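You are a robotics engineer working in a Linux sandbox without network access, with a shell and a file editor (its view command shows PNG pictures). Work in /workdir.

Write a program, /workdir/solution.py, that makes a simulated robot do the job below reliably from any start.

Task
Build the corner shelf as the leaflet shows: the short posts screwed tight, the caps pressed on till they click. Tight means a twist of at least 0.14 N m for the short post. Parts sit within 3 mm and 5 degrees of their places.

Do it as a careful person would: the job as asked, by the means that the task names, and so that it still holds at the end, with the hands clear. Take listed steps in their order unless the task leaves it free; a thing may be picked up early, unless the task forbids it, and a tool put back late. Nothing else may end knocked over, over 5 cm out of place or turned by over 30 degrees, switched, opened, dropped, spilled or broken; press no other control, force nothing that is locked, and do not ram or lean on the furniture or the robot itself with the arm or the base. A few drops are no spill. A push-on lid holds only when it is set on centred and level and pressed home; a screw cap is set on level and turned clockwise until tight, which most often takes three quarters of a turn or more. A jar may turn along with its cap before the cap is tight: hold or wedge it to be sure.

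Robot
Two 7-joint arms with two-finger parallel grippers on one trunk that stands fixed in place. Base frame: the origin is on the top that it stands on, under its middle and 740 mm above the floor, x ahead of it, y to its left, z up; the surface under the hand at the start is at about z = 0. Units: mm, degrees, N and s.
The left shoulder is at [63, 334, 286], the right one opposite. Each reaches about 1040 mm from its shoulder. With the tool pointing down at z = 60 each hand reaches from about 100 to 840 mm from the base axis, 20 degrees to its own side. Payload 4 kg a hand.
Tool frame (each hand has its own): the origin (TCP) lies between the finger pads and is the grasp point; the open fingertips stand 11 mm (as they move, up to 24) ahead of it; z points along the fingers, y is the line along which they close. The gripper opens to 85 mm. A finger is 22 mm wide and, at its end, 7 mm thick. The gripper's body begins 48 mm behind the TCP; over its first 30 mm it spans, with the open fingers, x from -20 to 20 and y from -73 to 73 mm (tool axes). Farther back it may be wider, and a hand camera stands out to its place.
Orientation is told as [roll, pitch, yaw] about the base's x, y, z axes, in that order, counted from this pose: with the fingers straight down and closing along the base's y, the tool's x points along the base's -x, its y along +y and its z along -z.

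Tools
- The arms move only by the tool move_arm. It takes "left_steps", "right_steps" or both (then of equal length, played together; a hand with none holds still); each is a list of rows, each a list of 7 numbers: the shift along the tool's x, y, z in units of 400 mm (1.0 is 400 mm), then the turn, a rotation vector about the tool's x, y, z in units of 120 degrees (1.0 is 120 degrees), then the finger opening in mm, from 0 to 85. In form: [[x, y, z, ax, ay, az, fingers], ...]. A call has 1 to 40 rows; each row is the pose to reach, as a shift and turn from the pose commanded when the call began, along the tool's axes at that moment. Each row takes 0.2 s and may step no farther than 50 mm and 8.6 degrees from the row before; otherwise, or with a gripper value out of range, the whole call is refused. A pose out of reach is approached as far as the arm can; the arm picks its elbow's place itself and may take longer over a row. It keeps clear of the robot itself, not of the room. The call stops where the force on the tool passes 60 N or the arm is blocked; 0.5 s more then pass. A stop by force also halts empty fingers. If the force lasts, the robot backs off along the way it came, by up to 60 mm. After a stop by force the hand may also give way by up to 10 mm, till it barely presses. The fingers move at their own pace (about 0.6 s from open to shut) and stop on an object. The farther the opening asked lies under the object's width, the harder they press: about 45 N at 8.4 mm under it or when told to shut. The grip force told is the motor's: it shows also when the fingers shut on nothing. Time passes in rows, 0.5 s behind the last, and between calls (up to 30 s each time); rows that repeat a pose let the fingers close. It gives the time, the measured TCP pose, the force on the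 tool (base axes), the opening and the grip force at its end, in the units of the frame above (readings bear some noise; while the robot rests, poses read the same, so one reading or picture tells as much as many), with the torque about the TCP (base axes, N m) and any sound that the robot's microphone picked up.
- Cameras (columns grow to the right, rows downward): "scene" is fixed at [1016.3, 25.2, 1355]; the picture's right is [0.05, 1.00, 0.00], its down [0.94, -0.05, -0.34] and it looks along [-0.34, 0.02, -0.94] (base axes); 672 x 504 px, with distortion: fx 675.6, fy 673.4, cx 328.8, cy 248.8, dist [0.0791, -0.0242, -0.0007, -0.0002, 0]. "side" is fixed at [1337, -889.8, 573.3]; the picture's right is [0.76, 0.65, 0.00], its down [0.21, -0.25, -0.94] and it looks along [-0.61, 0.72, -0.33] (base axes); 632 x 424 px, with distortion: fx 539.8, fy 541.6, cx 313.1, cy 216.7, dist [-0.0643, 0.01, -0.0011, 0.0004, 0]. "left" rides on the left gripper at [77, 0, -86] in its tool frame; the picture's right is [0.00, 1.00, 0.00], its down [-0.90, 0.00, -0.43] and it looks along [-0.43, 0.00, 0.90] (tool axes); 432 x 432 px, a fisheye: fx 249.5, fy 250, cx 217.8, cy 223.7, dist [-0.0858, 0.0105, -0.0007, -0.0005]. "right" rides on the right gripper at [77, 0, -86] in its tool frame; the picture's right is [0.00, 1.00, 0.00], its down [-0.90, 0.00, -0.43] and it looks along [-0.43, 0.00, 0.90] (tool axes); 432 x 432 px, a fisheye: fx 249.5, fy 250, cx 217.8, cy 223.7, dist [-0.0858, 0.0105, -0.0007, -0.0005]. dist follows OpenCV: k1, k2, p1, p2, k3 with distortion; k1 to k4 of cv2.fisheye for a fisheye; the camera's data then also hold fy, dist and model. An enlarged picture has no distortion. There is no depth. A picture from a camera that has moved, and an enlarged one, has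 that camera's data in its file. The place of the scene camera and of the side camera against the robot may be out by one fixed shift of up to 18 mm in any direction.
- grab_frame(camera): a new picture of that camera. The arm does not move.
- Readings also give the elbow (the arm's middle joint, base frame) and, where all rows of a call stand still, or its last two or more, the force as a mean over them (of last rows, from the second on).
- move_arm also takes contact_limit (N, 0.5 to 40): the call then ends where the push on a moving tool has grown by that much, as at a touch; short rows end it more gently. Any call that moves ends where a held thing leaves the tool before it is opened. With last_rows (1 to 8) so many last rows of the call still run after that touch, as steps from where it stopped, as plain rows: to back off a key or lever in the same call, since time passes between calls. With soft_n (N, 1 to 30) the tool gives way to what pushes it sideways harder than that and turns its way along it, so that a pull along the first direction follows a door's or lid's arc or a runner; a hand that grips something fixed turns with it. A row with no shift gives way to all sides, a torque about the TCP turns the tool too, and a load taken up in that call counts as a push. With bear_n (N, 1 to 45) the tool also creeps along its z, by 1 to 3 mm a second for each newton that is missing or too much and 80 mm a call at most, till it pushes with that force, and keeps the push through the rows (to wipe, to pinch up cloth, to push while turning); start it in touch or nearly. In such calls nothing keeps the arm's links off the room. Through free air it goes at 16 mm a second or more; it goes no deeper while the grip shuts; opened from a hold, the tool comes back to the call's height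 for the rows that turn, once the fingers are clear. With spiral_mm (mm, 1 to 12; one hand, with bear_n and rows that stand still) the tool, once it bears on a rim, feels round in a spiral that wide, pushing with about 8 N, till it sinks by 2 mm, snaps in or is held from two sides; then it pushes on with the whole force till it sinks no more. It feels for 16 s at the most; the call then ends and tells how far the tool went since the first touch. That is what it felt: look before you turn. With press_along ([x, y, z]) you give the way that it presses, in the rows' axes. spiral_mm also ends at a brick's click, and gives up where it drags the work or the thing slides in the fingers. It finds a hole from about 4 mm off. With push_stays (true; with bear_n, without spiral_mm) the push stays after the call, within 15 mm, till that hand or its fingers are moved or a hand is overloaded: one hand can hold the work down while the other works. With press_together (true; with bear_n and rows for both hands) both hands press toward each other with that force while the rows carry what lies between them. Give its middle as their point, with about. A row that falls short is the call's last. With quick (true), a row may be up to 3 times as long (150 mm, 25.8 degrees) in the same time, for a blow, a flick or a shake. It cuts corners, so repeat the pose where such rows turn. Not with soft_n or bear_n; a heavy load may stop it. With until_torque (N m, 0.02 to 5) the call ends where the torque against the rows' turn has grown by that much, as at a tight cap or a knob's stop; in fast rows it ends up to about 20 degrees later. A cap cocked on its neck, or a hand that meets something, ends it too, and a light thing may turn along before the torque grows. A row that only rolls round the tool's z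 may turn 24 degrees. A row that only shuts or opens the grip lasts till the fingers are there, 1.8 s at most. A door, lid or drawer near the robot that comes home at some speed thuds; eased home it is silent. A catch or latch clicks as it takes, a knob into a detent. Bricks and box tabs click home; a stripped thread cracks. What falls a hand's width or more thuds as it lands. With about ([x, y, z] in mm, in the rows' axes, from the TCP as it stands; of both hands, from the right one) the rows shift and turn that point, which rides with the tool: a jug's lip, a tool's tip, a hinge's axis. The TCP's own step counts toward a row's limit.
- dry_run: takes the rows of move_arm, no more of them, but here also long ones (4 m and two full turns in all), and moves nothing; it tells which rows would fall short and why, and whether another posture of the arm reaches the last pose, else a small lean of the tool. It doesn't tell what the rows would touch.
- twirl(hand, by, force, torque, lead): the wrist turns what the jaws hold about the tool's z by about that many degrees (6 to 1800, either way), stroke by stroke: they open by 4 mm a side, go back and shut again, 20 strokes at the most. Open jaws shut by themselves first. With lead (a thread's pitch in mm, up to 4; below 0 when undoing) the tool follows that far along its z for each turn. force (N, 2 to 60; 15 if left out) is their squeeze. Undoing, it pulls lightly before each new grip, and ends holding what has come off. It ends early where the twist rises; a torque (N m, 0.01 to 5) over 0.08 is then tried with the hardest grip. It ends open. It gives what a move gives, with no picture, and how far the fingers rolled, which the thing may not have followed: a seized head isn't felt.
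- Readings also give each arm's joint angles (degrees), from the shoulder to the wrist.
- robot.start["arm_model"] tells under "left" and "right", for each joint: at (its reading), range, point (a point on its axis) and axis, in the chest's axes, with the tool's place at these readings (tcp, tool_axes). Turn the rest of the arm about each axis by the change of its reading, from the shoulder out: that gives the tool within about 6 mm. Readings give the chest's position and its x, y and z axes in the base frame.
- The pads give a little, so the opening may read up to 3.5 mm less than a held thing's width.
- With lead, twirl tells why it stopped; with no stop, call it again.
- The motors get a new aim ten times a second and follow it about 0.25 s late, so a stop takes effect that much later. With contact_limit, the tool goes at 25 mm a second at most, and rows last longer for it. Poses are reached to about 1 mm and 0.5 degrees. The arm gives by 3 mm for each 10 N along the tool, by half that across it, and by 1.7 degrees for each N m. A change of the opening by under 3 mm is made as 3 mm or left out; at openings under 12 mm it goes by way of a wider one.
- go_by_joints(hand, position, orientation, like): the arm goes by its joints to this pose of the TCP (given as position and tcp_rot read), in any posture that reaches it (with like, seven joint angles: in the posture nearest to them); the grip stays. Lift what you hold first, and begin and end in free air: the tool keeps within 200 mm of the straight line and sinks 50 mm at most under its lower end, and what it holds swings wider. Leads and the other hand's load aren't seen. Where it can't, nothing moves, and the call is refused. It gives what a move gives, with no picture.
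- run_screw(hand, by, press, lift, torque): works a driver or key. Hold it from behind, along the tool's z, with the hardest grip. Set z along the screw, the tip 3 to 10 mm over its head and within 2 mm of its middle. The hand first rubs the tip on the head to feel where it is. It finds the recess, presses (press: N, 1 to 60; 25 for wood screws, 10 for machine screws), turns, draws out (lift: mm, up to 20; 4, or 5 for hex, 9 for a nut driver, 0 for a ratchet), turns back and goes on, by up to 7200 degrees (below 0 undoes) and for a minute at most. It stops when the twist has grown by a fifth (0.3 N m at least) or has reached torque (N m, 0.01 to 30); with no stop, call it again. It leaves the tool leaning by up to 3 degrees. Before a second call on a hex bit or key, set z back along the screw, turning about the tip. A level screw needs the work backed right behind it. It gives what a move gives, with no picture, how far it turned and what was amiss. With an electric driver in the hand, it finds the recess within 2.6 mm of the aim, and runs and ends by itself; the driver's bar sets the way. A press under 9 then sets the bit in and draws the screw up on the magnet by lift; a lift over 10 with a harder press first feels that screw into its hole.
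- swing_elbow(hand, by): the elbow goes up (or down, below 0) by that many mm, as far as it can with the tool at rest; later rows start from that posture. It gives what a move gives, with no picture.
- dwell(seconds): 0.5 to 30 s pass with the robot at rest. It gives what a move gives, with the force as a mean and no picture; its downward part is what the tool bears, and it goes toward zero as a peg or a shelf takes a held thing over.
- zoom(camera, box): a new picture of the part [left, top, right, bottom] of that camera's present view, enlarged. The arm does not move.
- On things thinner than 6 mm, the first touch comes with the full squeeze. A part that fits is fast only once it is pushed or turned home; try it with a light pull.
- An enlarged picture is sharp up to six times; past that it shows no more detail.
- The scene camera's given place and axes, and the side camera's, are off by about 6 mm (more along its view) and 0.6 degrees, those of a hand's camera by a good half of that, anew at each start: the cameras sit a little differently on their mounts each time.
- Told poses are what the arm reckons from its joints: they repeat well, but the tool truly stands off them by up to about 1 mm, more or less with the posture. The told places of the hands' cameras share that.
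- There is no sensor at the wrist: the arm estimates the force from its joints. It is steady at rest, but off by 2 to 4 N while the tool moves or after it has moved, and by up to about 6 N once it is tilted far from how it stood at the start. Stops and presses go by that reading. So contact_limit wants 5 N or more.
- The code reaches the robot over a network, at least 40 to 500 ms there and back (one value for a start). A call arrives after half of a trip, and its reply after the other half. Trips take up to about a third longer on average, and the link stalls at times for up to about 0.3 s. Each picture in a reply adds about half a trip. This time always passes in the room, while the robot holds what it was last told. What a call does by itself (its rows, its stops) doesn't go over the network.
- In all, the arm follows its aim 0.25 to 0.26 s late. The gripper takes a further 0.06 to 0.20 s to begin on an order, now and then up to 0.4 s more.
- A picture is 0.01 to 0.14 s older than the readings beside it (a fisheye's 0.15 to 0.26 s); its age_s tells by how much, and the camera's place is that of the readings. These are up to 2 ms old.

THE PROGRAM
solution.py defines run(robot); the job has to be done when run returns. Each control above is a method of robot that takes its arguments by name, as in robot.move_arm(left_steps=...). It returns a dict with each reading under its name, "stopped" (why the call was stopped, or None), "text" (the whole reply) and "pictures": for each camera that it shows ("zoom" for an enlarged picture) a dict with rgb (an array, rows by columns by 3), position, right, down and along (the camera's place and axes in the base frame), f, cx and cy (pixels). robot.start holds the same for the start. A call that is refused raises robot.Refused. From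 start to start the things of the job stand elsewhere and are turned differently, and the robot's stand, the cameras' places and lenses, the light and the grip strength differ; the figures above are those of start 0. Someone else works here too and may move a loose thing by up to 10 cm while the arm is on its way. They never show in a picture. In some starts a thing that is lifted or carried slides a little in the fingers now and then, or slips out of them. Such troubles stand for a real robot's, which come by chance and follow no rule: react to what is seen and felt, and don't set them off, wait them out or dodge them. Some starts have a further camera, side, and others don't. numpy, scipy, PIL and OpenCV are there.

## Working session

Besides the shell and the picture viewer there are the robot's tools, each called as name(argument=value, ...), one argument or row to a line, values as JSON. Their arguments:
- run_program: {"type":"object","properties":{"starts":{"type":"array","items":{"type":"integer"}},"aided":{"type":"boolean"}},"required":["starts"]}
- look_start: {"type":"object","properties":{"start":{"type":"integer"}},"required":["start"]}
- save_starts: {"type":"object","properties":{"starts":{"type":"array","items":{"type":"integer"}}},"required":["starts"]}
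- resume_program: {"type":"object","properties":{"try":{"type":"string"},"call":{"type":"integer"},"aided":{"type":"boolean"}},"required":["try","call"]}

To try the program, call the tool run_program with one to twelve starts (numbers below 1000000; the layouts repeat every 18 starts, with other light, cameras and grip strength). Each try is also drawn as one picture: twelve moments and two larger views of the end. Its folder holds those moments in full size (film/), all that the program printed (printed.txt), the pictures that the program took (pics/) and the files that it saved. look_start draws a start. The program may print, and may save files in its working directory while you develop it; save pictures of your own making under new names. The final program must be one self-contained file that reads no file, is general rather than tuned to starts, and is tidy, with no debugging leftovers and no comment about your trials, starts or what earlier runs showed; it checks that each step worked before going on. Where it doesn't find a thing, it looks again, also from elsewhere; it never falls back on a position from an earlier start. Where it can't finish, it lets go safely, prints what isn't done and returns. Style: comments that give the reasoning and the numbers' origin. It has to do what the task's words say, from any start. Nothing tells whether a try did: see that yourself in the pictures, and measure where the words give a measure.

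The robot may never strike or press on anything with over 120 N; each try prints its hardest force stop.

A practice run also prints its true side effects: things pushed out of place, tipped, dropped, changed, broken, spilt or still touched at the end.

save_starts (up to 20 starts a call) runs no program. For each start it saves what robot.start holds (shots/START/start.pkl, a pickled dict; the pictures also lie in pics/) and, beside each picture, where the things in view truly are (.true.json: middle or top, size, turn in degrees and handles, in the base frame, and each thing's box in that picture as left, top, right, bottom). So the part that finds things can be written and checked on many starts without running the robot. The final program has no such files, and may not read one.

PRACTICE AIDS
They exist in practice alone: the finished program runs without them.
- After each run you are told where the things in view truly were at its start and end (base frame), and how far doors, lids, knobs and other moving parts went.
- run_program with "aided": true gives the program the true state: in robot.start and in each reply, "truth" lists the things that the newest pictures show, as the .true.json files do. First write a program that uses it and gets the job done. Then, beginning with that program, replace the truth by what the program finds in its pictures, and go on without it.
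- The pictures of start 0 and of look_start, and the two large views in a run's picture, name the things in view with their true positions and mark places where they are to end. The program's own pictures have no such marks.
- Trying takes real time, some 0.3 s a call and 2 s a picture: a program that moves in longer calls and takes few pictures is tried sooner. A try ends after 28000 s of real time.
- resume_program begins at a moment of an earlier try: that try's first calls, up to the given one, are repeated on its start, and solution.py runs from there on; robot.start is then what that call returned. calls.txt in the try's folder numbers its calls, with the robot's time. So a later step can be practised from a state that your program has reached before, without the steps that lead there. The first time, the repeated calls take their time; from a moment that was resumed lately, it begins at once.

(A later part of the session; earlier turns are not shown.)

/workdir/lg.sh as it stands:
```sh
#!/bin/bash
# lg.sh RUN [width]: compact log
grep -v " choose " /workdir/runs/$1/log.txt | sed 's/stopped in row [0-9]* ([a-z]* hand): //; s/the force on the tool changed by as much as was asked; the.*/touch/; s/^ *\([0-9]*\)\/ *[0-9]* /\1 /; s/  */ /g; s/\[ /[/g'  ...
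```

```bash
cd /workdir && cat dev/b_motion.py
```

```text
"""Builds the corner shelf of the leaflet.

The order is the leaflet's: three short posts are screwed onto the studs of the bottom tier, which lies in
its jig; then come a holed tier, three long posts, the other holed tier, and three caps pressed till they click.

Parts are found by fitting their outlines to enlarged pictures. The scene camera tells where to look, and the
hand cameras, calibrated on the bottom tier at the outset, measure. Each grip is chosen for how the part lies
and what is next to it; a part that lies badly is first stood up, or slid into the open. Parts are set on by
feel, and every step is checked in pictures. After a mishap the hands are freed, everything is looked at anew,
and the work goes on from what is seen.

Units are mm, degrees, N and N m. Poses are in the base frame unless said otherwise.
"""
import contextlib
import copy
import functools
import itertools

import cv2
import numpy as np
from scipy.spatial.transform import Rotation


# ---------------------------------------------------------------------------------------------
# Poses and the arms.
# ---------------------------------------------------------------------------------------------

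X, Y, Z = np.eye(3)
DOWN = np.diag([-1.0, 1.0, -1.0])      # tool axes at roll = pitch = yaw = 0
WRIST, REACH = 310.0, 715.0            # from the arm's model: TCP to wrist centre, and shoulder to that at most


def vec(*numbers):
    return np.array(numbers, float)


def unit(v):
    return v / np.linalg.norm(v, axis=-1, keepdims=True)


def norm(v):
    return float(np.linalg.norm(v))


def turn(rotvec_degrees):
    """Rotation matrix of a rotation vector given in degrees."""
    return cv2.Rodrigues(np.radians(np.asarray(rotvec_degrees, float)))[0]


def rotvec(R):
    return Rotation.from_matrix(R).as_rotvec(degrees=True)


def angle(a, b):
    return float(np.degrees(np.arccos(np.clip(unit(a) @ unit(b), -1, 1))))


def swing(a, b):
    """The smallest rotation that takes direction a to direction b."""
    axis = np.cross(a, b)
    if norm(axis) < 1e-9:
        axis = np.cross(a, X if abs(a[0]) < 0.9 else Y)
    return turn(unit(axis) * angle(a, b))


def heading(degrees):
    return vec(np.cos(np.radians(degrees)), np.sin(np.radians(degrees)), 0)


def bearing(v):
    return float(np.degrees(np.arctan2(v[1], v[0])))


def wrap(degrees):
    return (degrees + 180) % 360 - 180


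def down(camera_side, lean=0.0):
    """Tool pointing down, its camera towards the given heading, leaning that way by `lean`."""
    return turn(Z * (camera_side + 180)) @ DOWN @ turn(-Y * lean)


class Pose:
    def __init__(self, p=(0, 0, 0), R=np.eye(3)):
        self.p, self.R = np.array(p, float), np.array(R, float)

    def __matmul__(self, other):
        return Pose(self.p + self.R @ other.p, self.R @ other.R)

    def __call__(self, points):
        return np.asarray(points, float) @ self.R.T + self.p

    def __add__(self, shift):
        return Pose(self.p + shift, self.R)

    def inv(self):
        return Pose(-self.R.T @ self.p, self.R.T)

    def nudged(self, d):
        """Shifted by d[:3] (mm) and turned by d[3:] (degrees), both in its own axes."""
        return self @ Pose(d[:3], turn(d[3:]))

    def towards(self, other, share):
        return Pose(self.p + share * (other.p - self.p),
                    self.R @ turn(share * rotvec(self.R.T @ other.R)))

    @property
    def axis(self):
        return self.R[:, 2]


def levelled(pose, height):
    return Pose((*pose.p[:2], height), turn(Z * bearing(pose.R[:, 0])))


def eased(length):
    """Shares of a way that is `length` rows long, slow at both ends so that nothing held is jolted."""
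    pace = np.ones(int(length) + 2 if length > 1 else 1)
    pace[[0, -1]] = 0.5
    return np.cumsum(pace) / pace.sum()


def line(a, b, step=40.0):
    """Rows from pose a to pose b; a row may step 50 mm and 8.6 degrees."""
    return [a.towards(b, share) for share in eased(max(norm(b.p - a.p) / step, norm(rotvec(a.R.T @ b.R)) / 8))]


def glide(a, b, long_way):
    """Rows from a to b with the tool kept pointing downwards, turning the short or the long way round."""
    leans = [rotvec(swing(-Z, pose.axis)) for pose in (a, b)]
    first, last = (bearing(turn(-lean) @ pose.R[:, 0]) for lean, pose in zip(leans, (a, b)))
    spin = wrap(last - first) - long_way * np.copysign(360, wrap(last - first))
    length = max(norm(b.p - a.p) / 40, (abs(spin) + norm(leans[1] - leans[0])) / 8)
    return [Pose(a.p + share * (b.p - a.p), turn(leans[0] + share * (leans[1] - leans[0])) @ down(first + share * spin))
            for share in eased(length)]


class Chain:
    """Kinematics of one arm, from the model that the robot tells."""

    def __init__(self, model, chest):
        self.at = np.array(model["at"])
        self.low, self.high = np.array(model["range"]).T
        self.points = chest(model["point"])
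        self.axes = unit(np.array(model["axis"]) @ chest.R.T)
        self.tool = chest @ Pose(model["tcp"], Rotation.from_matrix(np.array(model["tool_axes"]).T).as_matrix())

    def forward(self, q):
        T, points, axes = Pose(), [], []
        for point, axis, change in zip(self.points, self.axes, q - self.at):
            points.append(T(point))
            axes.append(T.R @ axis)
            R = turn(axis * change)
            T = T @ Pose(point - R @ point, R)
        return T @ self.tool, np.array(points), np.array(axes)

    def solve(self, goal, q, free=(0, 1, 3, 4, 5, 6)):
        """Damped Newton steps on the free joints; None if they do not converge."""
        q, free = np.array(q, float), list(free)
        for _ in range(40):
            tool, points, axes = self.forward(q)
            miss = np.r_[(goal.p - tool.p) / 300, cv2.Rodrigues(goal.R @ tool.R.T)[0].ravel()]
            if norm(miss) < 2e-3:
                return q
            J = np.hstack([np.cross(axes, tool.p - points) / 300, axes]).T[:, free]
            step = J.T @ np.linalg.solve(J @ J.T + 1e-3 * np.eye(6), miss)
            q[free] += np.degrees(step * min(1, 0.6 / norm(step)))
        return None

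    def margin(self, q):
        return float(np.minimum(q - self.low, self.high - q).min())

    def follows(self, poses, q):
        """Whether the joints stay in range along these poses without the elbow swinging out."""
        for pose in poses:
            q = self.solve(pose, q)
            if q is None or self.margin(q) < 2:
                return False
        return True

    def postures(self, goal):
        """Elbow-up postures for a tool pose, the most upright elbow first."""
        wrist = goal.p - WRIST * goal.axis - self.points[0]
        for swivel in (0, 25, -25, 50, -50):
            q = vec(bearing(wrist) * np.sign(self.axes[0][2]), 35, swivel, 80, 0, 65, 0)
            tool, _, axes = self.forward(q)
            twist = rotvec(goal.R @ (swing(tool.axis, goal.axis) @ tool.R).T)
            q[6] = twist @ goal.axis * np.sign(axes[6] @ tool.axis)
            q = self.solve(goal, q)
            if q is not None:
                yield wrap(q)


class Hand:
    """One arm. It remembers the commanded pose, because rows count from that."""

    def __init__(self, robot, name):
        self.robot, self.name, self.reply = robot, name, robot.start
        self.side = 1 if name == "left" else -1
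        chest = Pose(self.reply["chest position"], np.array(self.reply["chest axes"]).T)
        self.chain = Chain(self.reply["arm_model"][name], chest)
        self.aim, self.opening = self.pose, 85.0
        self.home = Pose((450, 450 * self.side, 390), down(0))     # out of the other arm's way and the scene camera's
        self.camera = None
        self.plan, self.carried = None, None       # what it is carrying where, and that part's pose in the tool frame
        self.sounds = ""

    def reading(self, what):
        return np.array(self.reply[f"{self.name}_{what}"], float)

    @property
    def pose(self):
        return Pose(self.reading("position"),
                    Rotation.from_euler("xyz", self.reading("tcp_rot"), degrees=True).as_matrix() @ DOWN)

    @property
    def width(self):
        return float(self.reading("grip_width"))

    @property
    def held(self):
        return self.plan and self.plan.part

    @property
    def joints(self):
        return self.reading("joint angles")

    def wrist(self, pose):
        """From the shoulder to the wrist's centre."""
        return pose.p - WRIST * pose.axis - self.chain.points[1]

    def posture(self, pose):
        """Joint angles for a pose, clear of the limits, of a straight wrist and of the other arm."""
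        wrist = self.wrist(pose)
        if norm(wrist) > REACH or wrist[1] * self.side < -500:
            return None
        return next((q for q in self.chain.postures(pose) if self.chain.margin(q) > 10 and q[5] > 15), None)

    def drawn_in(self, pose):
        """The pose, moved level towards the shoulder if it is out of reach."""
        wrist = self.wrist(pose)
        spare = np.sqrt(max(REACH ** 2 - wrist[2] ** 2, 0)) / norm(wrist[:2])
        return pose + vec(*wrist[:2], 0) * min(spare - 1, 0)

    def rows(self, poses):
        rows, last = [], np.zeros(3)
        for step in (self.aim.inv() @ pose for pose in poses):
            # Past half a turn the rotation vector has to grow on instead of flipping over.
            plain = rotvec(step.R)
            last = plain if norm(plain - last) < 180 else plain * (1 - 360 / max(norm(plain), 1e-6))
            rows.append([float(v) for v in (*(step.p / 400), *(last / 120), self.opening)])
        return rows

    def reaches(self, poses):
        """Asks the robot whether it can follow the poses. A dry run takes 40 rows, but longer ones."""
        rows = self.rows(poses[::-(1 + len(poses) // 40)][::-1])
        with contextlib.suppress(self.robot.Refused):
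            return "every row is in reach" in self.robot.dry_run(**{f"{self.name}_steps": rows})["text"]
        return False

    def play(self, poses, **options):
        """Runs rows through the poses; False if that ended early or elsewhere."""
        while poses:
            # A call takes 40 rows, and a row's rotation vector must stay short of half a turn.
            count = len(list(itertools.takewhile(lambda pose: norm(rotvec(self.aim.R.T @ pose.R)) < 170, poses[:40])))
            self.reply = self.robot.move_arm(**{f"{self.name}_steps": self.rows(poses[:count])}, **options)
            self.sounds += str(self.reply.get("heard", ""))
            self.aim, poses = poses[count - 1], poses[count:]
            # Poses are reached to about 1 mm. More means that the robot's own aim has moved: by a stop or a press.
            miss = self.aim.inv() @ self.pose
            if self.reply["stopped"] or norm(miss.p) > 3.5 or norm(rotvec(miss.R)) > 2.5:
                self.aim = self.pose
                return False
        return True

    def move(self, *goals, step=40.0, **options):
        return self.play([pose for a, b in zip((self.aim, *goals), goals) for pose in line(a, b, step)], **options)

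    def settle(self, goal):
        """Goes to a pose and makes up for the millimetre by which the arm falls short of its aim."""
        self.move(goal, step=10)
        for _ in range(2):
            miss = self.pose.inv() @ goal
            if norm(miss.p) > 0.4:
                self.move(self.aim @ miss)

    def feel(self, shift, limit=5.0):
        """Creeps along until the tool meets something, and tells whether it did. Under 5 N the estimate is noise."""
        return not self.move(self.aim + shift, step=1.5, contact_limit=limit)

    def bear(self, force, poses=None, **options):
        """Presses straight down, however the tool leans: along the poses, or else on the spot for a second."""
        self.play(poses or [self.aim] * 5, bear_n=force, press_along=(-self.aim.R[2]).tolist(), **options)

    def withdraw(self, shift):
        """Backs off; False if it was stopped. A press leaves the robot's aim up to 35 mm deeper than the tool,
        so this may take two goes."""
        goal = self.pose + shift
        if not self.move(goal, step=15) and not self.reply["stopped"]:
            self.move(goal, step=15)
        self.aim = self.pose
        return not self.reply["stopped"]

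    def twirl(self, by, torque):
        """Screws on; True once the twist has risen to the torque. The studs have a pitch of 1.25 mm."""
        self.reply = self.robot.twirl(hand=self.name, by=by, force=20, torque=torque, lead=1.25)
        self.aim, self.opening = self.pose, min(self.width, 85.0)
        return "torque asked" in (self.reply["stopped"] or "")

    def grip(self, opening):
        self.opening = min(float(opening), 85.0)
        self.play([self.aim])

    def rest(self, seconds=0.5):
        self.reply = self.robot.dwell(seconds=seconds)

    def jump(self, goal):
        """Goes by the joints, which also brings the elbow back up."""
        rpy, posture = Rotation.from_matrix(goal.R @ DOWN).as_euler("xyz", degrees=True), self.posture(goal)
        like = {} if posture is None else {"like": posture.tolist()}
        self.reply = self.robot.go_by_joints(hand=self.name, position=goal.p.tolist(), orientation=rpy.tolist(), **like)
        self.aim = self.pose if self.reply["stopped"] else goal
```

```bash
cd /workdir && cat dev/f_eyes.py; ./lg.sh 027_start209 170 | sed -n 40,140p
```

```text
# ---------------------------------------------------------------------------------------------
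# Getting about and looking.
# ---------------------------------------------------------------------------------------------

class Mishap(Exception):
    """A step went wrong in a way that a fresh look and another go may mend."""


class OutOfSight(Mishap):
    """The hand cannot get its camera over a place."""


def free_way(room, hand, goal, long_way):
    """Rows that go up, across and down, no higher than needed: what may slip should not fall far.
    An empty hand keeps above the tallest part, in case one stands where none is known."""
    cloud, least = gripper_skin(round(hand.width)), LONG.height + 15
    if hand.held:
        cloud, least = np.vstack([cloud, hand.carried(hand.held.kind.skin)]), 18

    def free(pose):
        return room is None or room.height(pose(cloud)) >= least and room.gap(pose(cloud), [hand.held]) >= 18

    for height in np.arange(min(hand.aim.p[2], goal.p[2]), 460, 20):
        ends = [hand.drawn_in(pose + Z * max(height - pose.p[2], 0)) for pose in (hand.aim, goal)]
        if all(map(free, ends)):
            way = [hand.drawn_in(pose) for pose in glide(*ends, long_way)]
            if all(map(free, way)):
                return line(hand.aim, ends[0]) + way + line(ends[1], goal)
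    return None


def change_posture(hand, goal):
    """Goes by the joints to a place high above the goal, with the tool upright so that it does not swing low."""
    start, end = (hand.drawn_in(Pose((*pose.p[:2], 400), swing(pose.axis, -Z) @ pose.R)) for pose in (hand.aim, goal))
    hand.move(hand.drawn_in(hand.aim + Z * max(330 - hand.aim.p[2], 0)), start)
    try:
        hand.jump(end)
    except hand.robot.Refused:
        hand.jump(hand.home)
        hand.jump(end)


def travel(room, hand, goal):
    """Takes the hand to a pose, round all that is known to be in the way."""
    for attempt in range(3):
        ways = [way for way in (free_way(room, hand, goal, long_way) for long_way in (False, True)) if way]
        # The robot would sooner contort its arm than let the last joint run out, so the easy way round comes first.
        ways.sort(key=lambda way: not hand.chain.follows(way, hand.joints))
        way = next(filter(hand.reaches, ways), None)
        if way is None and attempt == 0:
            change_posture(hand, goal)
        elif ways and hand.play(way or ways[0]):
            return
        elif hand.reply["stopped"]:
            raise Mishap(f"the {hand.name} hand was stopped on its way: {hand.reply['stopped']}")
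    raise Mishap(f"the {hand.name} hand did not get to its goal")


def snap(hand, *frames):
    """An enlarged picture of each set of points, once the arm has come to rest."""
    hand.rest()
    boxes = [hand.camera.box(hand.pose, points) for points in frames]
    pictures = [hand.robot.zoom(camera=hand.name, box=box)["pictures"]["zoom"] for box in boxes]
    # A picture's axes are told with more digits than the tool's.
    return [View(picture, hand.camera, Pose(hand.pose.p, camera_pose(picture).R @ hand.camera.told.R.T), hand.width)
            for picture in pictures]


def camera_at(hand, place, side, lean=0.0):
    """The tool pose that puts the hand's camera at a place."""
    R = down(side, lean)
    return Pose(place - R @ hand.camera.mount.p, R)


def dome(centre, radius):
    return lathe([(0, radius), (0.6 * radius, 0.7 * radius)]) + centre


def look(room, hand, centre, radius, skip, frames):
    """Pictures from two places above, 30 degrees apart. The fingers leave a window of 28 degrees to
    either side of the tool's direction, which sets the distance; from 245 mm they clear a standing long post."""
    def judge(option):
        side, eyes = option
        tools = [camera_at(hand, eye, side) for eye in eyes]
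        if any(norm(hand.wrist(tool)) > REACH or room.gap(tool(gripper_skin(85))) < 20 for tool in tools):
            return np.inf, None
        blocked = sum(room.gap(np.linspace(centre + Z * 12, eye, 40), skip, 8) < 8 for eye in eyes)
        return blocked + strain(hand, *tools), tools

    options, now = [], bearing(hand.aim.R[:, 0])
    for side, further, aside in itertools.product(range(0, 360, 45), (0, 50, 120, 200), range(-1, 8)):
        distance = max(245, 2.2 * radius) + further
        middle = centre + Z * distance + (aside >= 0) * heading(45 * aside) * 0.25 * distance
        if (middle - centre) @ heading(side) > radius - 0.5 * distance:
            eyes = [middle + heading(side + way) * 0.27 * distance for way in (90, -90)]
            eyes.sort(key=lambda eye: norm(eye - hand.aim.p))
            options.append((further / 100 + 0.4 * (aside >= 0) + abs(wrap(side - now)) / 400, (side, eyes)))
    tools = cheapest(options, judge)[1]
    if tools is None:
        raise OutOfSight(f"the {hand.name} hand cannot look there")
    views = []
    for tool in tools:
        travel(room, hand, tool)
        views += snap(hand, *frames)
    return views


def readings(room, kind, views, centre, half, known):
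    """Ways to read close-ups as a round part of this kind that rests near `centre`: (merit, part).
    The poses of the parts that were known there are tried as well."""
    def tried(pose):
        pose = fit(kind, pose, views, (3, 3, 3, 6, 6, 6), (3, 2, 1.5))
        part = Part(kind, fit(kind, pose, views, reaches=(1.5, 1, 1)))
        return support(kind, part.pose, views) * np.exp(-(room.floating(part) / 10) ** 2), part

    def leaning(pose, shift, lean):
        return placed(kind, pose(kind.middle) + shift, turn(np.cross(Z, pose.axis) * lean) @ pose.axis)

    starts = [part.pose for part in known if part.kind is kind]
    for view in views:
        for score, seen in spot(view, kind, attitudes(kind), centre, half, 1.5, 4 + int(half / 15)):
            # One picture leaves the depth open: the part may be down on the table, or lean from the board's edge.
            ray = seen(kind.middle) - view.pose.p
            leans = [(-8, -14), (-8, 14)] if kind is not CAP and abs(seen.axis[2]) < 0.5 else [(-8, 0)]
            for drop, lean in [(0, 0), (-15, 0)] + leans:
                pose = leaning(seen, ray * drop / ray[2], lean)
                if score > 0.3 and abs(room.floating(Part(kind, pose))) < 6:
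                    starts.append(pose)
    found = [tried(pose) for pose in starts]
    # A hard shadow along one side can draw a fit off, and one end may lie on something: poor fits are begun again.
    if found and max(merit for merit, _ in found) < 0.55:
        for pose in starts[:1] + starts[len(starts) // 2:][:1]:
            found += [tried(pose + heading(way) * 3) for way in range(0, 360, 60)]
            found += [tried(leaning(pose, Z * 8, lean)) for lean in (-14, 14)]
    # A post's body suits either way round, so the spigot has to decide.
    if kind is not CAP:
        flip = Pose(Z * kind.body, turn(X * 180))
        found += [tried(part.pose @ flip) for merit, part in found if merit > 0.4 and part.tilt > 45]
    return [(merit, part) for merit, part in found if not room.printed(part)]


def tier_reading(room, views, centre, heights):
    """The best way to read two wide pictures as a loose tier near `centre`, however it leans: (merit, part).
    Glare can wash out enough of its edges to leave the lean in doubt, so lying level on its rests is favoured."""
    reaches, found = (16, 12, 8, 6, 4, 3, 2, 1.5, 1, 1), [(0.0, None)]
    for view, height in itertools.product(views, heights):
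        for _, start in spot(view, HOLED, attitudes(HOLED), vec(*centre[:2], height), 70, 3, 2):
            free = fit(HOLED, start, views, (30, 30, 30, 20, 20, 10), reaches)
            level = levelled(free, room.jig.p[2] + REST_TOP)
            level = fit(HOLED, level, views, (30, 30, 0.05, 0.05, 0.05, 10), reaches[2:])
            for pose, trust in ((free, 0), (level, 0.12)):
                part = Part(HOLED, pose)
                if all(norm(pose.p - other.pose.p) > 12 for other in room.parts if isinstance(other.kind, Tier)):
                    found.append((support(HOLED, pose, views) + trust * (abs(room.floating(part)) < 3), part))
    return max(found, key=lambda entry: entry[0])
346 feel -18.0 went -4.4 True
350 play right {'bear_n': 8, 'spiral_mm': 4} 5 goal [394.4 -6.7 93.7] at [394.8 -10. 87.8] F [0.8 0.1 2.5] w 23.7 T [-1.3 0.1 1.8] stop: it sank and bears again, or is he
353 let_go [right] => None (4s)
353 set_on [short post] => None (88s)
362 approach [right, S[390. 5.7 84.9] t0 b0, P[389.4 7.4 108.5] lean0 cam-75, 37.20] => None s0.6 TRUE-s [2. -0.7 0.1] t0 y-158.0 #20 (8s)
362 twirl {'hand': 'right', 'by': 1800, 'force': 20, 'torque': 0.2, 'lead': 1.25} -> [388.2, 5.2, 106.3] [0.04, -0.06, 0.07] stop: None | fingers rolled: 810.0 strokes: 6
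422 twirl {'hand': 'right', 'by': 1800, 'force': 20, 'torque': 0.2, 'lead': 1.25} -> [389.8, 3.9, 104.9] [0.07, 0.26, 0.04] stop: the twist at the wrist rose to the torqu
485 twirl {'hand': 'right', 'by': 45, 'force': 20, 'torque': 0.22, 'lead': 1.25} -> [389.6, 4.5, 105.6] [-0.08, -0.01, 0.09] stop: the twist at the wrist rose to the torq
508 review [right] => None b0.18 b0.78[365.1 -21.8 22.4] s0.59[390.4 4.3 32.8] s0.00 s0.00 #21 (12s)
508 STATE c263 call 263
508 === WORK 2 short post
527 inspect [[687.9 18.9 14.9], 25] => [S[687.9 19. 11.9] t90 b96] #22 (17s)
544 approach [left, S[688. 19.3 11.9] t90 b96, P[687.6 21.4 26.9] lean45 cam-84, 37.20] => None s0.7 TRUE-s [-0. -0.3 0.1] t90 y7.0 #23 (14s)
547 take [left P[689.4 23.1 26.5] lean45 cam-84 -> P[492.7 -0.9 87.3] lean45 cam-149 open 37/37] => None (23.1, array([-8.9, 68. , -39.6, 68. , -12.1, 39.8, 87.4])) (17s)
556 look_in_hand [left] => None st 0.84 0.84 wide 0.85 | t0->0 shift [-0. 0. -0.1] | TRUE-s [0.8 -0.3 -0.1] t1 y-44.0 #24 (3s)
563 feel -46.0 went -30.5 True
564 sound_out [left, short post, P[493.8 -0.8 81.9] lean45 cam-149] => 0.46 peg s0.94[507.1 7.2 31.9]TRUE-s [-0.1 -0.2 100.1] t1 y-44.0 (13s)
569 feel -18.0 went -9.9 True
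571 let_go [left] => None (3s)
571 set_on [short post] => None (72s)
582 approach [left, S[506.9 7.5 84.9] t0 b0, P[507.1 7.2 108.5] lean0 cam-150, 37.20] => None s0.7 TRUE-s [0.1 -0.5 0.1] t0 y-44.0 #25 (10s)
582 twirl {'hand': 'left', 'by': 1800, 'force': 20, 'torque': 0.2, 'lead': 1.25} -> [507.1, 9.7, 107.7] [0.33, -0.22, 0.09] stop: None | fingers rolled: 800.0 strokes: 5
642 twirl {'hand': 'left', 'by': 1800, 'force': 20, 'torque': 0.2, 'lead': 1.25} -> [504.5, 9.4, 106.1] [0.23, -0.16, 0.09] stop: the twist at the wrist rose to the torqu
706 twirl {'hand': 'left', 'by': 45, 'force': 20, 'torque': 0.22, 'lead': 1.25} -> [504.9, 8.9, 106.0] [0.21, -0.28, 0.16] stop: the twist at the wrist rose to the torque
729 review [left] => None b0.81[363.8 -19.1 22.6] b0.82[363.8 -19.1 22.5] s0.51[389.9 7.3 33. ] s0.42[504.7 7.3 31.6] s0.00 #26 (15s)
729 STATE c323 call 323
729 === WORK 3 short post
746 inspect [[535.2 -327.8 14.9], 25] => [S[532.3 -324.1 26.3] t90 b-7] #27 (15s)
762 approach [right, S[533.3 -324.4 26.3] t90 b-7, P[532.6 -324.2 43.3] lean37 cam173, 37.20] => None s0.6 TRUE-s [0.7 -0.6 0.7] t90 y82.0 #28 (12s)
764 take [right P[531.7 -325.5 43.9] lean37 cam172 -> P[404. 113.6 85.1] lean53 cam-30 open 37/37] => None (23.1, array([-6.5, 65.2, -13.8, 51.7, 6.3, 100.7, 168.4])) (16
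777 look_in_hand [right] => None st 0.80 0.80 wide 0.85 | t0->0 shift [-0.1 -0.1 0.4] | TRUE-s [1.2 0.3 -0.3] t0 y-45.0 #29 (2s)
784 feel -46.0 went -30.4 True
786 sound_out [right, short post, P[402.5 113.6 79.4] lean53 cam-30] => 0.60 peg s0.92[387.9 121.9 31.9]TRUE-s [0.1 -0.9 100.1] t0 y-45.0 (11s)
791 feel -18.0 went -7.4 True
809 play right {'bear_n': 8, 'spiral_mm': 4} 5 goal [403.3 113.5 88.8] at [404.2 116.5 88.5] F [-9. -8. 10.8] w 23.1 T [-2.2 1.4 0.9] stop: | the right tool went since th
814 play right {'bear_n': 8, 'spiral_mm': 7} 5 goal [404.2 116.5 88.5] at [401.5 112.6 88.9] F [0.7 -1.3 0.9] w 23.1 T [1.5 1.3 -0.7] stop: it sank and bears again, or is
814 set_on [short post] => RAISED (120s)
814 TROUBLE Mishap('a short post does not go onto its stud') 
814 STATE f359 call 359
826 look_in_hand [right] => None st 0.42 0.42 wide 0.77 SLID | t90->91 shift [-3.4 0.6 0.2] | TRUE-s [0.2 -0.9 -0.1] t90 y82.0 #30 (4s)
828 play right {} 4 goal [534.6 -326.1 51.6] at [536.6 -326.8 60.5] F [4. -3.7 15. ] w 23.1 T [2.2 6. 1.4] stop: | 
830 feel -12.0 went -4.3 True
833 let_go [right] => None (7s)
833 set_down [right P[531.7 -325.5 43.9] lean37 cam172 -> P[531.7 -325.5 43.9] lean37 cam172 open 37/37] => None S[535. -326.1 39.7] t91 b-7 (30s)
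836 play right {} 5 goal [591.9 -334.4 127.6] at [580.9 -332.7 114.8] F [0.4 -1.1 -2.9] w 36.9 T [0. 2.4 -1.6] stop: | right hand out of reach, approached as far as the a
837 play right {} 3 goal [591.9 -334.4 127.6] at [582.3 -333.8 117.9] F [0.8 -1.8 -2. ] w 36.9 T [0.2 1.4 -3. ] stop: | right hand out of reach, approached as far as the 
838 play right {} 8 goal [502. -331.3 380. ] at [563. -333.1 172.6] F [0. -1.3 -0.9] w 36.9 T [0.5 -0.8 -1. ] stop: | right hand out of reach, approached as far as the ar
838 NOREACH right 30 P[450. -450. 390.] lean0 cam-0 [5.5 63.3 27.4 38.7 -21.6 117.2 -175.4] right hand would fall short: row 4, 5, 6, 7, 8, 9, 10, 11, 12, 13, 14, 15, 16,
847 survey_tiers [] => None [H[434.7 307.4 49.3] t0 b0, H[432.1 -242.9 48.8] t0 b14] #31 (6s)
847 clear_shelf [] => None (0s)
877 review [right] => RAISED #32 (43s)
877 TROUBLE Mishap('the bottom tier does not lie as it should') 
877 STATE f408 call 408
891 survey_tiers [] => None [H[434.7 307.5 49.2] t0 b0, H[431.9 -242.4 49.1] t0 b14] #33 (6s)
891 clear_shelf [] => None (0s)
920 review [left] => RAISED #34 (45s)
920 TROUBLE Mishap('the bottom tier does not lie as it should') 
920 STATE f445 call 445
925 play right {} 1 goal [360.7 131. 255.3] at [361.4 129.9 258.6] F [-0.8 -0.4 -3.1] w 36.9 T [0.7 -1.9 0. ] stop: | 
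934 survey_tiers [] => None [H[434.7 307.5 49.2] t0 b0, H[432. -242.8 48.6] t0 b14] #35 (7s)
934 clear_shelf [] => None (0s)
964 review [right] => RAISED #36 (47s)
964 TROUBLE Mishap('the bottom tier does not lie as it should') 
964 STATE f482 call 482
978 survey_tiers [] => None [H[434.7 307.5 49.2] t0 b0, H[432.1 -242.5 49. ] t0 b14] #37 (7s)
978 clear_shelf [] => None (0s)
1008 review [left] => RAISED #38 (45s)
1008 TROUBLE Mishap('the bottom tier does not lie as it should') 
1008 STATE f519 call 519
1022 survey_tiers [] => None [H[434.7 307.4 49.2] t0 b0, H[432.1 -243.4 48.5] t0 b14] #39 (8s)
1022 clear_shelf [] => None (0s)
1052 review [right] => RAISED #40 (49s)
1052 TROUBLE Mishap('the bottom tier does not lie as it should') 
1052 STATE f556 call 556
1066 END
```

```bash
cd /workdir && ./lg.sh 027_start209 600 | grep -n "^79\|^80\|^81" | cut -c1-700; grep -n "^35[0-9]\|^36[0-9]" runs/027_start209/calls.txt | cut -c1-260; ls runs/027_start209 runs/027_start209/dbg | head -80; grep -n "spiral" runs/0*/printed.txt | sed 's/play //' | cut -c1-330 | tail -50
```

```text
73:791 feel -18.0 went -7.4 True
74:809 play right {'bear_n': 8, 'spiral_mm': 4} 5 goal [403.3 113.5 88.8] at [404.2 116.5 88.5] F [-9. -8. 10.8] w 23.1 T [-2.2 1.4 0.9] stop: | the right tool went since the first touch: [0.9, 2.9, -0.1]
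75:814 play right {'bear_n': 8, 'spiral_mm': 7} 5 goal [404.2 116.5 88.5] at [401.5 112.6 88.9] F [0.7 -1.3 0.9] w 23.1 T [1.5 1.3 -0.7] stop: it sank and bears again, or is held from two sides; the com | the right tool went since the first touch: [-2.6, -3.8, 0.3]
76:814 set_on [short post] => RAISED (120s)
77:814 TROUBLE Mishap('a short post does not go onto its stud') 
78:814 STATE f359 call 359
350:350 776.8 s zoom
351:351 778.6 s move_arm
352:352 784.3 s move_arm
353:353 785.6 s move_arm
354:354 787.1 s move_arm
355:355 788.0 s move_arm
356:356 788.9 s move_arm
357:357 791.4 s move_arm
358:358 808.7 s move_arm
359:359 814.4 s move_arm
360:360 815.6 s dwell
361:361 817.2 s move_arm
362:362 817.5 s dry_run
363:363 824.6 s move_arm
364:364 825.8 s dwell
365:365 826.1 s zoom
366:366 827.9 s move_arm
367:367 830.1 s move_arm
368:368 831.4 s move_arm
369:369 833.1 s move_arm
runs/027_start209:
calls.txt
dbg
film
film.png
log.txt
pics
printed.txt
solution.py
state_c129.pkl
state_c203.pkl
state_c263.pkl
state_c323.pkl
state_f150.pkl
state_f359.pkl
state_f408.pkl
state_f445.pkl
state_f482.pkl
state_f519.pkl
state_f556.pkl

runs/027_start209/dbg:
001_set_up.jpg
001_set_up.pkl
002_survey_tiers.jpg
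002_survey_tiers.pkl
003_inspect.jpg
003_inspect.pkl
004_inspect.jpg
004_inspect.pkl
005_inspect.jpg
005_inspect.pkl
006_inspect.jpg
006_inspect.pkl
007_inspect.jpg
007_inspect.pkl
008_inspect.jpg
008_inspect.pkl
009_inspect.jpg
009_inspect.pkl
010_inspect.jpg
010_inspect.pkl
011_approach.jpg
011_approach.pkl
012_survey_tiers.jpg
012_survey_tiers.pkl
013_review.jpg
013_review.pkl
014_inspect.jpg
014_inspect.pkl
015_inspect.jpg
015_inspect.pkl
016_inspect.jpg
016_inspect.pkl
017_inspect.jpg
017_inspect.pkl
018_approach.jpg
018_approach.pkl
019_look_in_hand.jpg
019_look_in_hand.pkl
020_approach.jpg
020_approach.pkl
021_review.jpg
021_review.pkl
022_inspect.jpg
022_inspect.pkl
023_approach.jpg
023_approach.pkl
024_look_in_hand.jpg
024_look_in_hand.pkl
025_approach.jpg
025_approach.pkl
026_review.jpg
026_review.pkl
027_inspect.jpg
027_inspect.pkl
028_approach.jpg
028_approach.pkl
029_look_in_hand.jpg
029_look_in_hand.pkl
```

```bash
cd /workdir && cat dev/z_debug.py; cat dev/c_shapes.py | sed -n 1,181p
```

```text
# ---- DEV ONLY ----
import time as _time, pickle as _pickle, traceback as _tb, os as _os
np.set_printoptions(precision=1,suppress=True,linewidth=200)
_LOG=open('log.txt','w'); _T0=_time.time(); _B=[None]; _N=[0]
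def log(*a):
    t=max(h.reply['time_s'] for h in _B[0].hands) if _B[0] else 0
    print('%5.0f/%4.0f'%(t,_time.time()-_T0),*a,file=_LOG,flush=True)
def _d(x):
    if isinstance(x,Part): return '%s%s t%.0f b%.0f'%(x.kind.name[0].upper(),x.middle,x.tilt,bearing(x.pose.axis if isinstance(x.kind,Round) else x.pose.R[:,0]))
    if isinstance(x,Hand): return x.name
    if isinstance(x,Pose): return 'P%s lean%.0f cam%.0f'%(x.p,angle(x.axis,-Z),bearing(x.R[:,0]))
    if isinstance(x,Transfer): return '%s %s -> %s open %.0f/%.0f'%(x.hand.name,_d(x.pick),_d(x.place),x.pick_opening,x.place_opening)
    if isinstance(x,(list,tuple)): return '['+', '.join(map(_d,x))+']'
    if isinstance(x,Place): return x.kind.name
    if isinstance(x,(Round,Tier)): return x.name
    if isinstance(x,float): return '%.2f'%x
    return str(x)
def _draw(v,items):
    im=v.image[...,2::-1].clip(0,255).astype(np.uint8).copy(); im[v.image[...,3]<0.5,2]//=2
    for kind,pose in items:
        rel=v.pose.inv()@pose
        try:
            for P,N,t in kind.edges(rel.inv().p,lambda q:v.pixels(rel(q))):
                if len(P):
                    for u in v.pixels(rel(P)): cv2.circle(im,tuple(int(a) for a in np.clip(u*16,-1e6,1e6)),9,(0,0,255),-1,cv2.LINE_AA,4)
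        except Exception: pass
    return im
_VIEWS=[]
def _dump(tag,items):
    if not _VIEWS: return
    _os.makedirs('dbg',exist_ok=True); _N[0]+=1
    cv2.imwrite('dbg/%03d_%s.jpg'%(_N[0],tag),np.hstack([cv2.resize(_draw(v,items),(int(432*v.image.shape[1]/v.image.shape[0]),432)) for v in _VIEWS[-6:]]))
    _pickle.dump(([(np.dstack([v.raw,(v.image[...,3]*255).astype(np.uint8)]),v.f,v.centre,v.carrier.p,v.carrier.R,v.camera.told.p,v.camera.told.R,v.camera.error,v.camera.mat) for v in _VIEWS],[(k.name,p.p,p.R) for k,p in items]),open('dbg/%03d_%s.pkl'%(_N[0],tag),'wb'))
    _VIEWS.clear(); return _N[0]
_vi=View.__init__
def _vi2(self,picture,*a): _vi(self,picture,*a); self.raw=picture['rgb']; _VIEWS.append(self)
View.__init__=_vi2
def _trace(cls,name,dump=False,extra=None):
    f=getattr(cls,name)
    def g(self,*a,**k):
        if cls.__name__!='Hand': _B[0]=_B[0] or self
        t=_time.time(); r='RAISED'
        try:
            r=f(self,*a,**k); return r
        finally:
            n=''
            if dump and self.room:
                held={id(h.held):h for h in self.hands}
                n=_dump(name,[(p.kind,_VIEWS[-1].carrier@held[id(p)].carried if id(p) in held and name=='look_in_hand' else p.pose) for p in self.room.parts]) if _VIEWS else ''
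            log(name,_d(a),'=>',_d(r),extra(self,*a) if extra and not isinstance(r,str) else '','#%s'%n if n else '','(%.0fs)'%(_time.time()-t))
    setattr(cls,name,g)
_pl=Hand.play
def _play(self,poses,**o):
    r=_pl(self,poses,**o)
    if (not r and o.get('contact_limit')!=5) or 'bear_n' in o or _txt(self.reply).strip(): log('   play',self.name,{k:v for k,v in o.items() if k!='press_along'},len(poses),'goal',poses[-1].p,'at',self.pose.p,'F',self.reading('contact_force'),'w',self.width,'T',self.reading('ft_torque')*10,'stop:',(self.reply['stopped'] or '')[:90],'|',_txt(self.reply))
    return r
Hand.play=_play
_trace(Hand,'jump',extra=lambda h,*a:h.joints)
_trace(Bench,'calibrate',extra=lambda s,h,r:(h.camera.error,_sups(2)))
_trace(Bench,'set_up',True)
_trace(Bench,'survey',True,lambda s,w:_d([p for p in s.room.parts if not p.built]))
_trace(Job,'review',True,lambda s,h:_sups(5)); _trace(Job,'square_up',True); _trace(Job,'clear_shelf'); _trace(Bench,'inspect_tier',True); _trace(Bench,'survey_tiers',True,lambda s:_d(s.room.loose(HOLED))); _trace(Job,'set_on',True); _trace(Bench,'approach',True,lambda s,h,p,*a:_sups(2)[:4]+' '+_true(p.middle,p.kind.name))
_trace(Bench,'inspect',True); _trace(Bench,'take',True,lambda s,p:(p.hand.width,p.hand.joints)); _trace(Bench,'choose'); _trace(Bench,'set_down',True,lambda s,p:_d(p.part))
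_TRUTH=[]
def _true(p,name=None):
    c=[t for t in _TRUTH if 'centre' in t and (name is None or name.split()[-1] in t['name']) and 'tier' not in t['name'] or name and 'holed' in name and 'holed' in t['name']]
    if not c: return ''
    t=min(c,key=lambda t:norm((np.array(t['centre'])-p)*(1,1,1 if name else 0.1)))
    return 'TRUE-%s %s t%s y%s'%(t['name'][0],np.array(t['centre'])-p,t.get('tilt'),t.get('yaw'))
_SUP=[]; _su=support
def support(kind,pose,views):
    r=_su(kind,pose,views); _SUP.append((kind,pose,r)); del _SUP[:-60]; return r
def _sups(n): return ' '.join('%s%.2f%s'%(k.name[0],m,p.p if m>0.2 else '') for k,p,m in _SUP[-n:])
_lih=Bench.look_in_hand
def _lih2(s,h):
    _SUP.clear(); s._prior=h.carried; return _lih(s,h)
Bench.look_in_hand=_lih2
def _inhand(s,h):
    k=h.held.kind; mid=k.middle if k in PEGS else vec(85,85,12.5); prior=h.pose@s._prior; now=h.pose@h.carried; m=[x[2] for x in _SUP[:9]]
    return 'st %.2f %.2f wide %.2f %s | t%.0f->%.0f shift %s | %s'%(m[0],m[1],max(m[2:]),'FAR' if len(_SUP)>9 else 'SLID' if max(m[2:])>max(m[0]+0.22,m[1]+0.17) else '',angle(prior.axis,Z),angle(now.axis,Z),now(mid)-prior(mid),_true(now(mid),k.name))
_trace(Job,'sound_out',extra=lambda s,*a:'peg '+_sups(1)+_true(_SUP[-1][1].p)); _trace(Bench,'drag_clear',True)
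_trace(Bench,'let_go',extra=lambda s,h:'')
_fe=Hand.feel
def _feel(s,shift,**k):
    z=s.aim.p[2]; r=_fe(s,shift,**k); log('   feel',shift[2].round(1),'went %.1f'%(s.pose.p[2]-z),r); return r
Hand.feel=_feel
_re=Hand.reaches
def _reaches(s,poses):
    r=_re(s,poses)
    if not r: log('   NOREACH',s.name,len(poses),_d(poses[-1]),s.joints,_DRY[0][:160])
    return r
Hand.reaches=_reaches; _DRY=['']
_trace(Bench,'look_in_hand',True,_inhand)
def _txt(r): return ' '.join(l for l in r['text'].split('\n') if not l.startswith(('left_','right_','chest','time_s','stopped','left joints','right joints')))[:400]
class _Count:
    def __init__(s,robot,n=0): s._r,s.n=robot,n
    def __getattr__(s,k):
        f=getattr(s._r,k)
        if k in('start','Refused'): return f
        def g(**a):
            s.n+=1; r=f(**a)
            if r.get('truth') and k=='zoom': _TRUTH[:]=r['truth']
            if k=='dry_run': _DRY[0]=r['text']
            if k=='twirl': log('   twirl',a,'->',r[a['hand']+'_position'],r[a['hand']+'_ft_torque'],'stop:',r['stopped'],'|',_txt(r))
            snd=[(kk,v) for kk,v in r.items() if 'sound' in kk or 'heard' in kk]
            if snd: log('   SOUND',k,snd)
            return r
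        return g
_KINDS={k:v for k,v in globals().items() if isinstance(v,(Round,Tier))}
_CLS={k:v for k,v in globals().items() if isinstance(v,type)}
def _save(b,tag):
    class P(_pickle.Pickler):
        def persistent_id(s,o):
            if o is b.robot: return 'robot'
            if isinstance(o,(Round,Tier)): return next(k for k,v in _KINDS.items() if v is o)
            if isinstance(o,type) and _CLS.get(o.__name__) is o: return 'C'+'#'+o.__name__
    for h in b.hands: h.reply={k:v for k,v in h.reply.items() if k!='pictures'}
    with open('state_%s.pkl'%tag,'wb') as f: P(f).dump((b,b.robot.n))
    log('STATE',tag,'call',b.robot.n)
def _load(robot,path):
    robot=_Count(robot)
    class U(_pickle.Unpickler):
        def persistent_load(s,k): return robot if k=='robot' else _CLS[k[2:]] if k.startswith('C#') else _KINDS[k]
    b,robot.n=U(open(path,'rb')).load(); _B[0]=b
    for h in b.hands: h.home=Pose((450,450*h.side,390),down(0))
    r=Room(Part(BOTTOM,b.room.jig)); b.room.fixtures,b.room.leaflet=r.fixtures,r.leaflet; b.room.snags=getattr(b.room,'snags',[])
    return b

_LAST=[None]
import sys as _sys
RESUME=None
_run=run; _wo=Job.work_on
def _wo2(self,place):
    _save(self,'c%d'%self.robot.n); log('=== WORK',self.places.index(place),place.kind.name); _wo(self,place)
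Job.work_on=_wo2
_fh=Job.free_hands
def _fh2(self):
    e=_sys._getframe(1).f_locals.get('trouble')
    if e is not None and e is not _LAST[0]:
        _LAST[0]=e; log('TROUBLE',repr(e)[:200],''.join(_tb.format_exception(e))[-900:] if not isinstance(e,Mishap) else '')
    if self.room: _save(self,'f%d'%self.robot.n)
    _fh(self)
Job.free_hands=_fh2
def run(robot):
    global Job
    if RESUME:
        b=_load(robot,RESUME); J=Job; Job=lambda r:b
        _ts=J.take_stock; first=[1]; _T=None
        def ts(self):
            if first:
                first.clear()
                if 'state_f' in RESUME: raise Mishap('resumed')
            else: _ts(self)
        J.take_stock=ts
        _run(b.robot)
    else: _run(_Count(robot))
    log('END')


# ---------------------------------------------------------------------------------------------
# Shapes. Sizes (mm) are measured on the kit's parts with the hand cameras.
# ---------------------------------------------------------------------------------------------

TIER_RADIUS, PLATE, LIP_TOP, LIP_THICK, LIP_LONG = 170.0, 9.0, 25.0, 5.0, 167.0
SEATS = np.array([[26.0, 26.0, PLATE], [141.0, 26.0, PLATE], [26.0, 141.0, PLATE]])   # holes or studs
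HOLE_RADIUS, STUD_HEIGHT = 6.8, 11.0
BOARD_TOP, TABLE_TOP, REST_TOP = -8.0, -23.0, 17.0      # heights from the bottom tier's underside: it has feet
BOARD = np.array([[-30.0, -315.0], [290.0, 485.0]])     # the kit board, from the same corner
TABLE_EDGE = vec(333, -375)                             # where the table ends: ahead, and to the right
LONG_PINS = [(235, y, BOARD_TOP) for y in (290, 355, 420)]      # the board's pins for the long posts


def ring(radius, z, count=24, centre=(0, 0), span=None):
    a = np.radians(np.linspace(0, span or 360, count, endpoint=span is not None))
    return np.c_[centre[0] + radius * np.cos(a), centre[1] + radius * np.sin(a), np.full(count, z)]


def lathe(profile, centre=(0, 0)):
    return np.vstack([ring(radius, z, centre=centre) for z, radius in profile])


def corners(low, high):
    return np.array(list(itertools.product(*zip(low, high))), float)


def extruded(plan, z, bottom, top):
    """Signed distance to a prism, from the signed distance to its ground plan."""
    upright = np.maximum(bottom - z, z - top)
    return np.hypot(np.maximum(plan, 0), np.maximum(upright, 0)) + np.minimum(np.maximum(plan, upright), 0)


def to_box(points, low, high):
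    out = np.maximum(np.subtract(low, points), points - high)
    return np.linalg.norm(np.maximum(out, 0), axis=1) + np.minimum(out.max(axis=1), 0)


def to_cylinder(points, radius, bottom, top, centre=(0, 0)):
    return extruded(np.hypot(*(points[:, :2] - centre).T) - radius, points[:, 2], bottom, top)


def box_skin(low, high, spacing):
    """Points on the faces of a box."""
    ticks = [np.linspace(a, b, int(np.ceil((b - a) / spacing)) + 1) for a, b in zip(low, high)]
    grid = np.stack(np.meshgrid(*ticks), -1).reshape(-1, 3)
    return grid[to_box(grid, low, high) > -1e-6]


class Round:
    """A turned part: origin in the middle of its foot, z along its axis. Each profile is a convex piece, as
    (height, radius) pairs. Its tone tells how it shows in pictures; its skin is points on it, to test for room."""

    def __init__(self, name, tone, *profiles, faces=()):
        self.name, self.tone, self.profiles, self.faces = name, tone, profiles, faces
        self.pieces = [lathe(profile) for profile in profiles]
        self.radius = max(radius for _, radius in profiles[0])
        self.width = 2 * self.radius
        self.straight, self.body, self.height = profiles[0][1][0], profiles[0][-1][0], profiles[-1][-1][0]
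        self.middle = Z * self.height / 2
        self.size = float(np.hypot(self.height / 2, self.radius))
        tables = [np.array(profile).T for profile in profiles]
        self.skin = np.vstack([ring(np.interp(z, heights, radii), z, 12) for heights, radii in tables
                               for z in np.linspace(heights[0], heights[-1], 2 + int(np.ptp(heights) / 6))])

    def distance(self, points):
        return np.min([to_cylinder(points, max(r for _, r in profile), profile[0][0], profile[-1][0])
                       for profile in self.profiles], axis=0)

    def edges(self, eye, project):
        found = [(*outline(self.pieces, project, 1.5), self.tone)]
        for z, radius, facing, tone in self.faces:
            if unit(eye - Z * z)[2] * facing > 0.3:
                found.append((*outline([ring(radius, z)], project, 1.5), tone))
        return found


class Tier:
    """A quarter disc with a lip on both straight sides: origin under its square corner."""
    lips = [((0, 0, PLATE), (LIP_LONG, LIP_THICK, LIP_TOP)), ((0, 0, PLATE), (LIP_THICK, LIP_LONG, LIP_TOP))]
    middle, size, width = vec(72, 72, PLATE), 125.0, LIP_THICK

    def __init__(self, name, studded):
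        self.name, self.studded = name, studded
        plate = [np.vstack([ring(TIER_RADIUS, z, 40, span=90), Z * z]) for z in (0, PLATE)]
        self.pieces = [np.vstack(plate)] + [corners(*lip) for lip in self.lips]
        grid = box_skin((0, 0, 0), (TIER_RADIUS, TIER_RADIUS, PLATE), 12)
        faces = grid[np.hypot(*grid.T[:2]) < TIER_RADIUS]
        self.skin = np.vstack(plate + [faces] + [box_skin(*lip, 12) for lip in self.lips])

    def distance(self, points):
        x, y, z = points.T
        plan = np.maximum(np.hypot(np.maximum(x, 0), np.maximum(y, 0)) - TIER_RADIUS, -np.minimum(x, y))
        found = [extruded(plan, z, 0, PLATE)] + [to_box(points, *lip) for lip in self.lips]
        if self.studded:
            found += [to_cylinder(points, 4, 0, PLATE + STUD_HEIGHT, seat[:2]) for seat in SEATS]
        return np.min(found, axis=0)

    def edges(self, eye, project):
        found = [(*outline(self.pieces, project, 5), "wood")]
        for seat in SEATS:
            if self.studded:
                stud = lathe([(PLATE, 4), (PLATE + STUD_HEIGHT - 2, 4), (PLATE + STUD_HEIGHT, 2.8)], seat)
                points, normals = outline([stud], project, 1.2)
                found.append((points, -normals, "wood"))
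                continue
            # What one sees through a hole is bounded by its upper and its lower rim in turn.
            rims = [ring(HOLE_RADIUS, z, centre=seat) for z in (0, PLATE)]
            for rim, other in (rims, rims[::-1]):
                points, normals = outline([rim], project, 1.2)
                seen = within(project(other[hull(project(other))]), project(points))
                found.append((points[seen], -normals[seen], "wood"))
        return found


BOTTOM, HOLED = Tier("bottom tier", True), Tier("holed tier", False)
SHORT = Round("short post", "dark", [(0, 11.6), (70, 11.6)], [(70, 5.8), (92, 5.8), (95, 3.8)])
LONG = Round("long post", "pale", [(0, 11.9), (95, 11.9)], [(95, 5.8), (110, 5.8), (113, 3.8)])
# A cap shows its flat top as a crease in the cone round it, or else the shade in its socket.
CAP = Round("cap", "dark", [(0, 13), (13.7, 13), (18, 8)], faces=[(18, 8, 1, "crease"), (0, 6.3, -1, "shade")])
# What each round part goes onto, as far as it stands out of the tier.
PEGS = {SHORT: Round("stud", "peg", [(0, 4), (9, 4), (STUD_HEIGHT, 2.8)]),
        LONG: Round("short post's spigot", "peg", [(0, 5.8), (13, 5.8), (16, 3.8)]),
        CAP: Round("long post's spigot", "peg", [(0, 5.8), (6, 5.8), (9, 3.8)])}
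# How high each comes to rest on its peg before it is screwed or pressed home.
PROUD = {SHORT: 5.5, LONG: 0.5, CAP: 2.5}


class Block:
    """A box-shaped piece of the furniture."""

    def __init__(self, low, high):
        self.low, self.high = vec(*low), vec(*high)
        self.middle, self.size = (self.low + self.high) / 2, norm(self.high - self.low) / 2

    def distance(self, points):
        return to_box(points, self.low, self.high)


class Part:
    """A thing of some kind at a pose; `built` once it belongs to the shelf."""

    def __init__(self, kind, pose):
        self.kind, self.pose, self.built = kind, pose, False

    @property
    def middle(self):
        return self.pose(self.kind.middle)

    @property
    def tilt(self):
        return angle(self.pose.axis, Z)


def fingertip(opening):
    """How far the tips stand ahead of the TCP: 11 mm when open, then on an arc of 57.5 mm."""
    return float(np.sqrt(57.5 ** 2 - (opening / 2 - 5.7) ** 2) - 33)


def gripper_boxes(opening):
    """Boxes that enclose the hand in its tool frame, each with a fitting spacing of test points.
    The sizes are the data sheet's, and beyond these measured in pictures of the hand."""
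    half, tip = opening / 2, fingertip(opening)
    finger = [((-11, half, tip - 38), (11, half + 7.5, tip), 3.5),          # pad
              ((-8, half + 7, tip - 38), (8, half + 13.5, tip - 7), 4),     # its carrier
              ((-15, half, tip - 58), (15, half + 33, tip - 37), 7),        # joint behind it
              ((-20, 12, -60), (20, half + 16, tip - 50), 8),               # inner link
              ((-15, half + 16, -64), (15, half + 44, tip - 54), 9),        # outer link
              ((-15, 30, -92), (15, 70, -58), 10)]                          # knuckle
    mirrored = [((lo[0], -hi[1], lo[2]), (hi[0], -lo[1], hi[2]), step) for lo, hi, step in finger]
    return finger + mirrored + [((-20, -38, -85), (20, 38, -48), 10),       # palm
                                ((-62, -42, -150), (42, 42, -80), 15),      # body with its plug
                                ((42, -22, -125), (100, 22, -74), 12),      # camera
                                ((-48, -48, -355), (48, 48, -150), 24),     # wrist
                                ((48, -48, -185), (85, 48, -150), 18)]      # the wrist's own housing


@functools.lru_cache(maxsize=None)
def gripper_skin(opening):
    return np.vstack([box_skin(*box) for box in gripper_boxes(opening)])
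```

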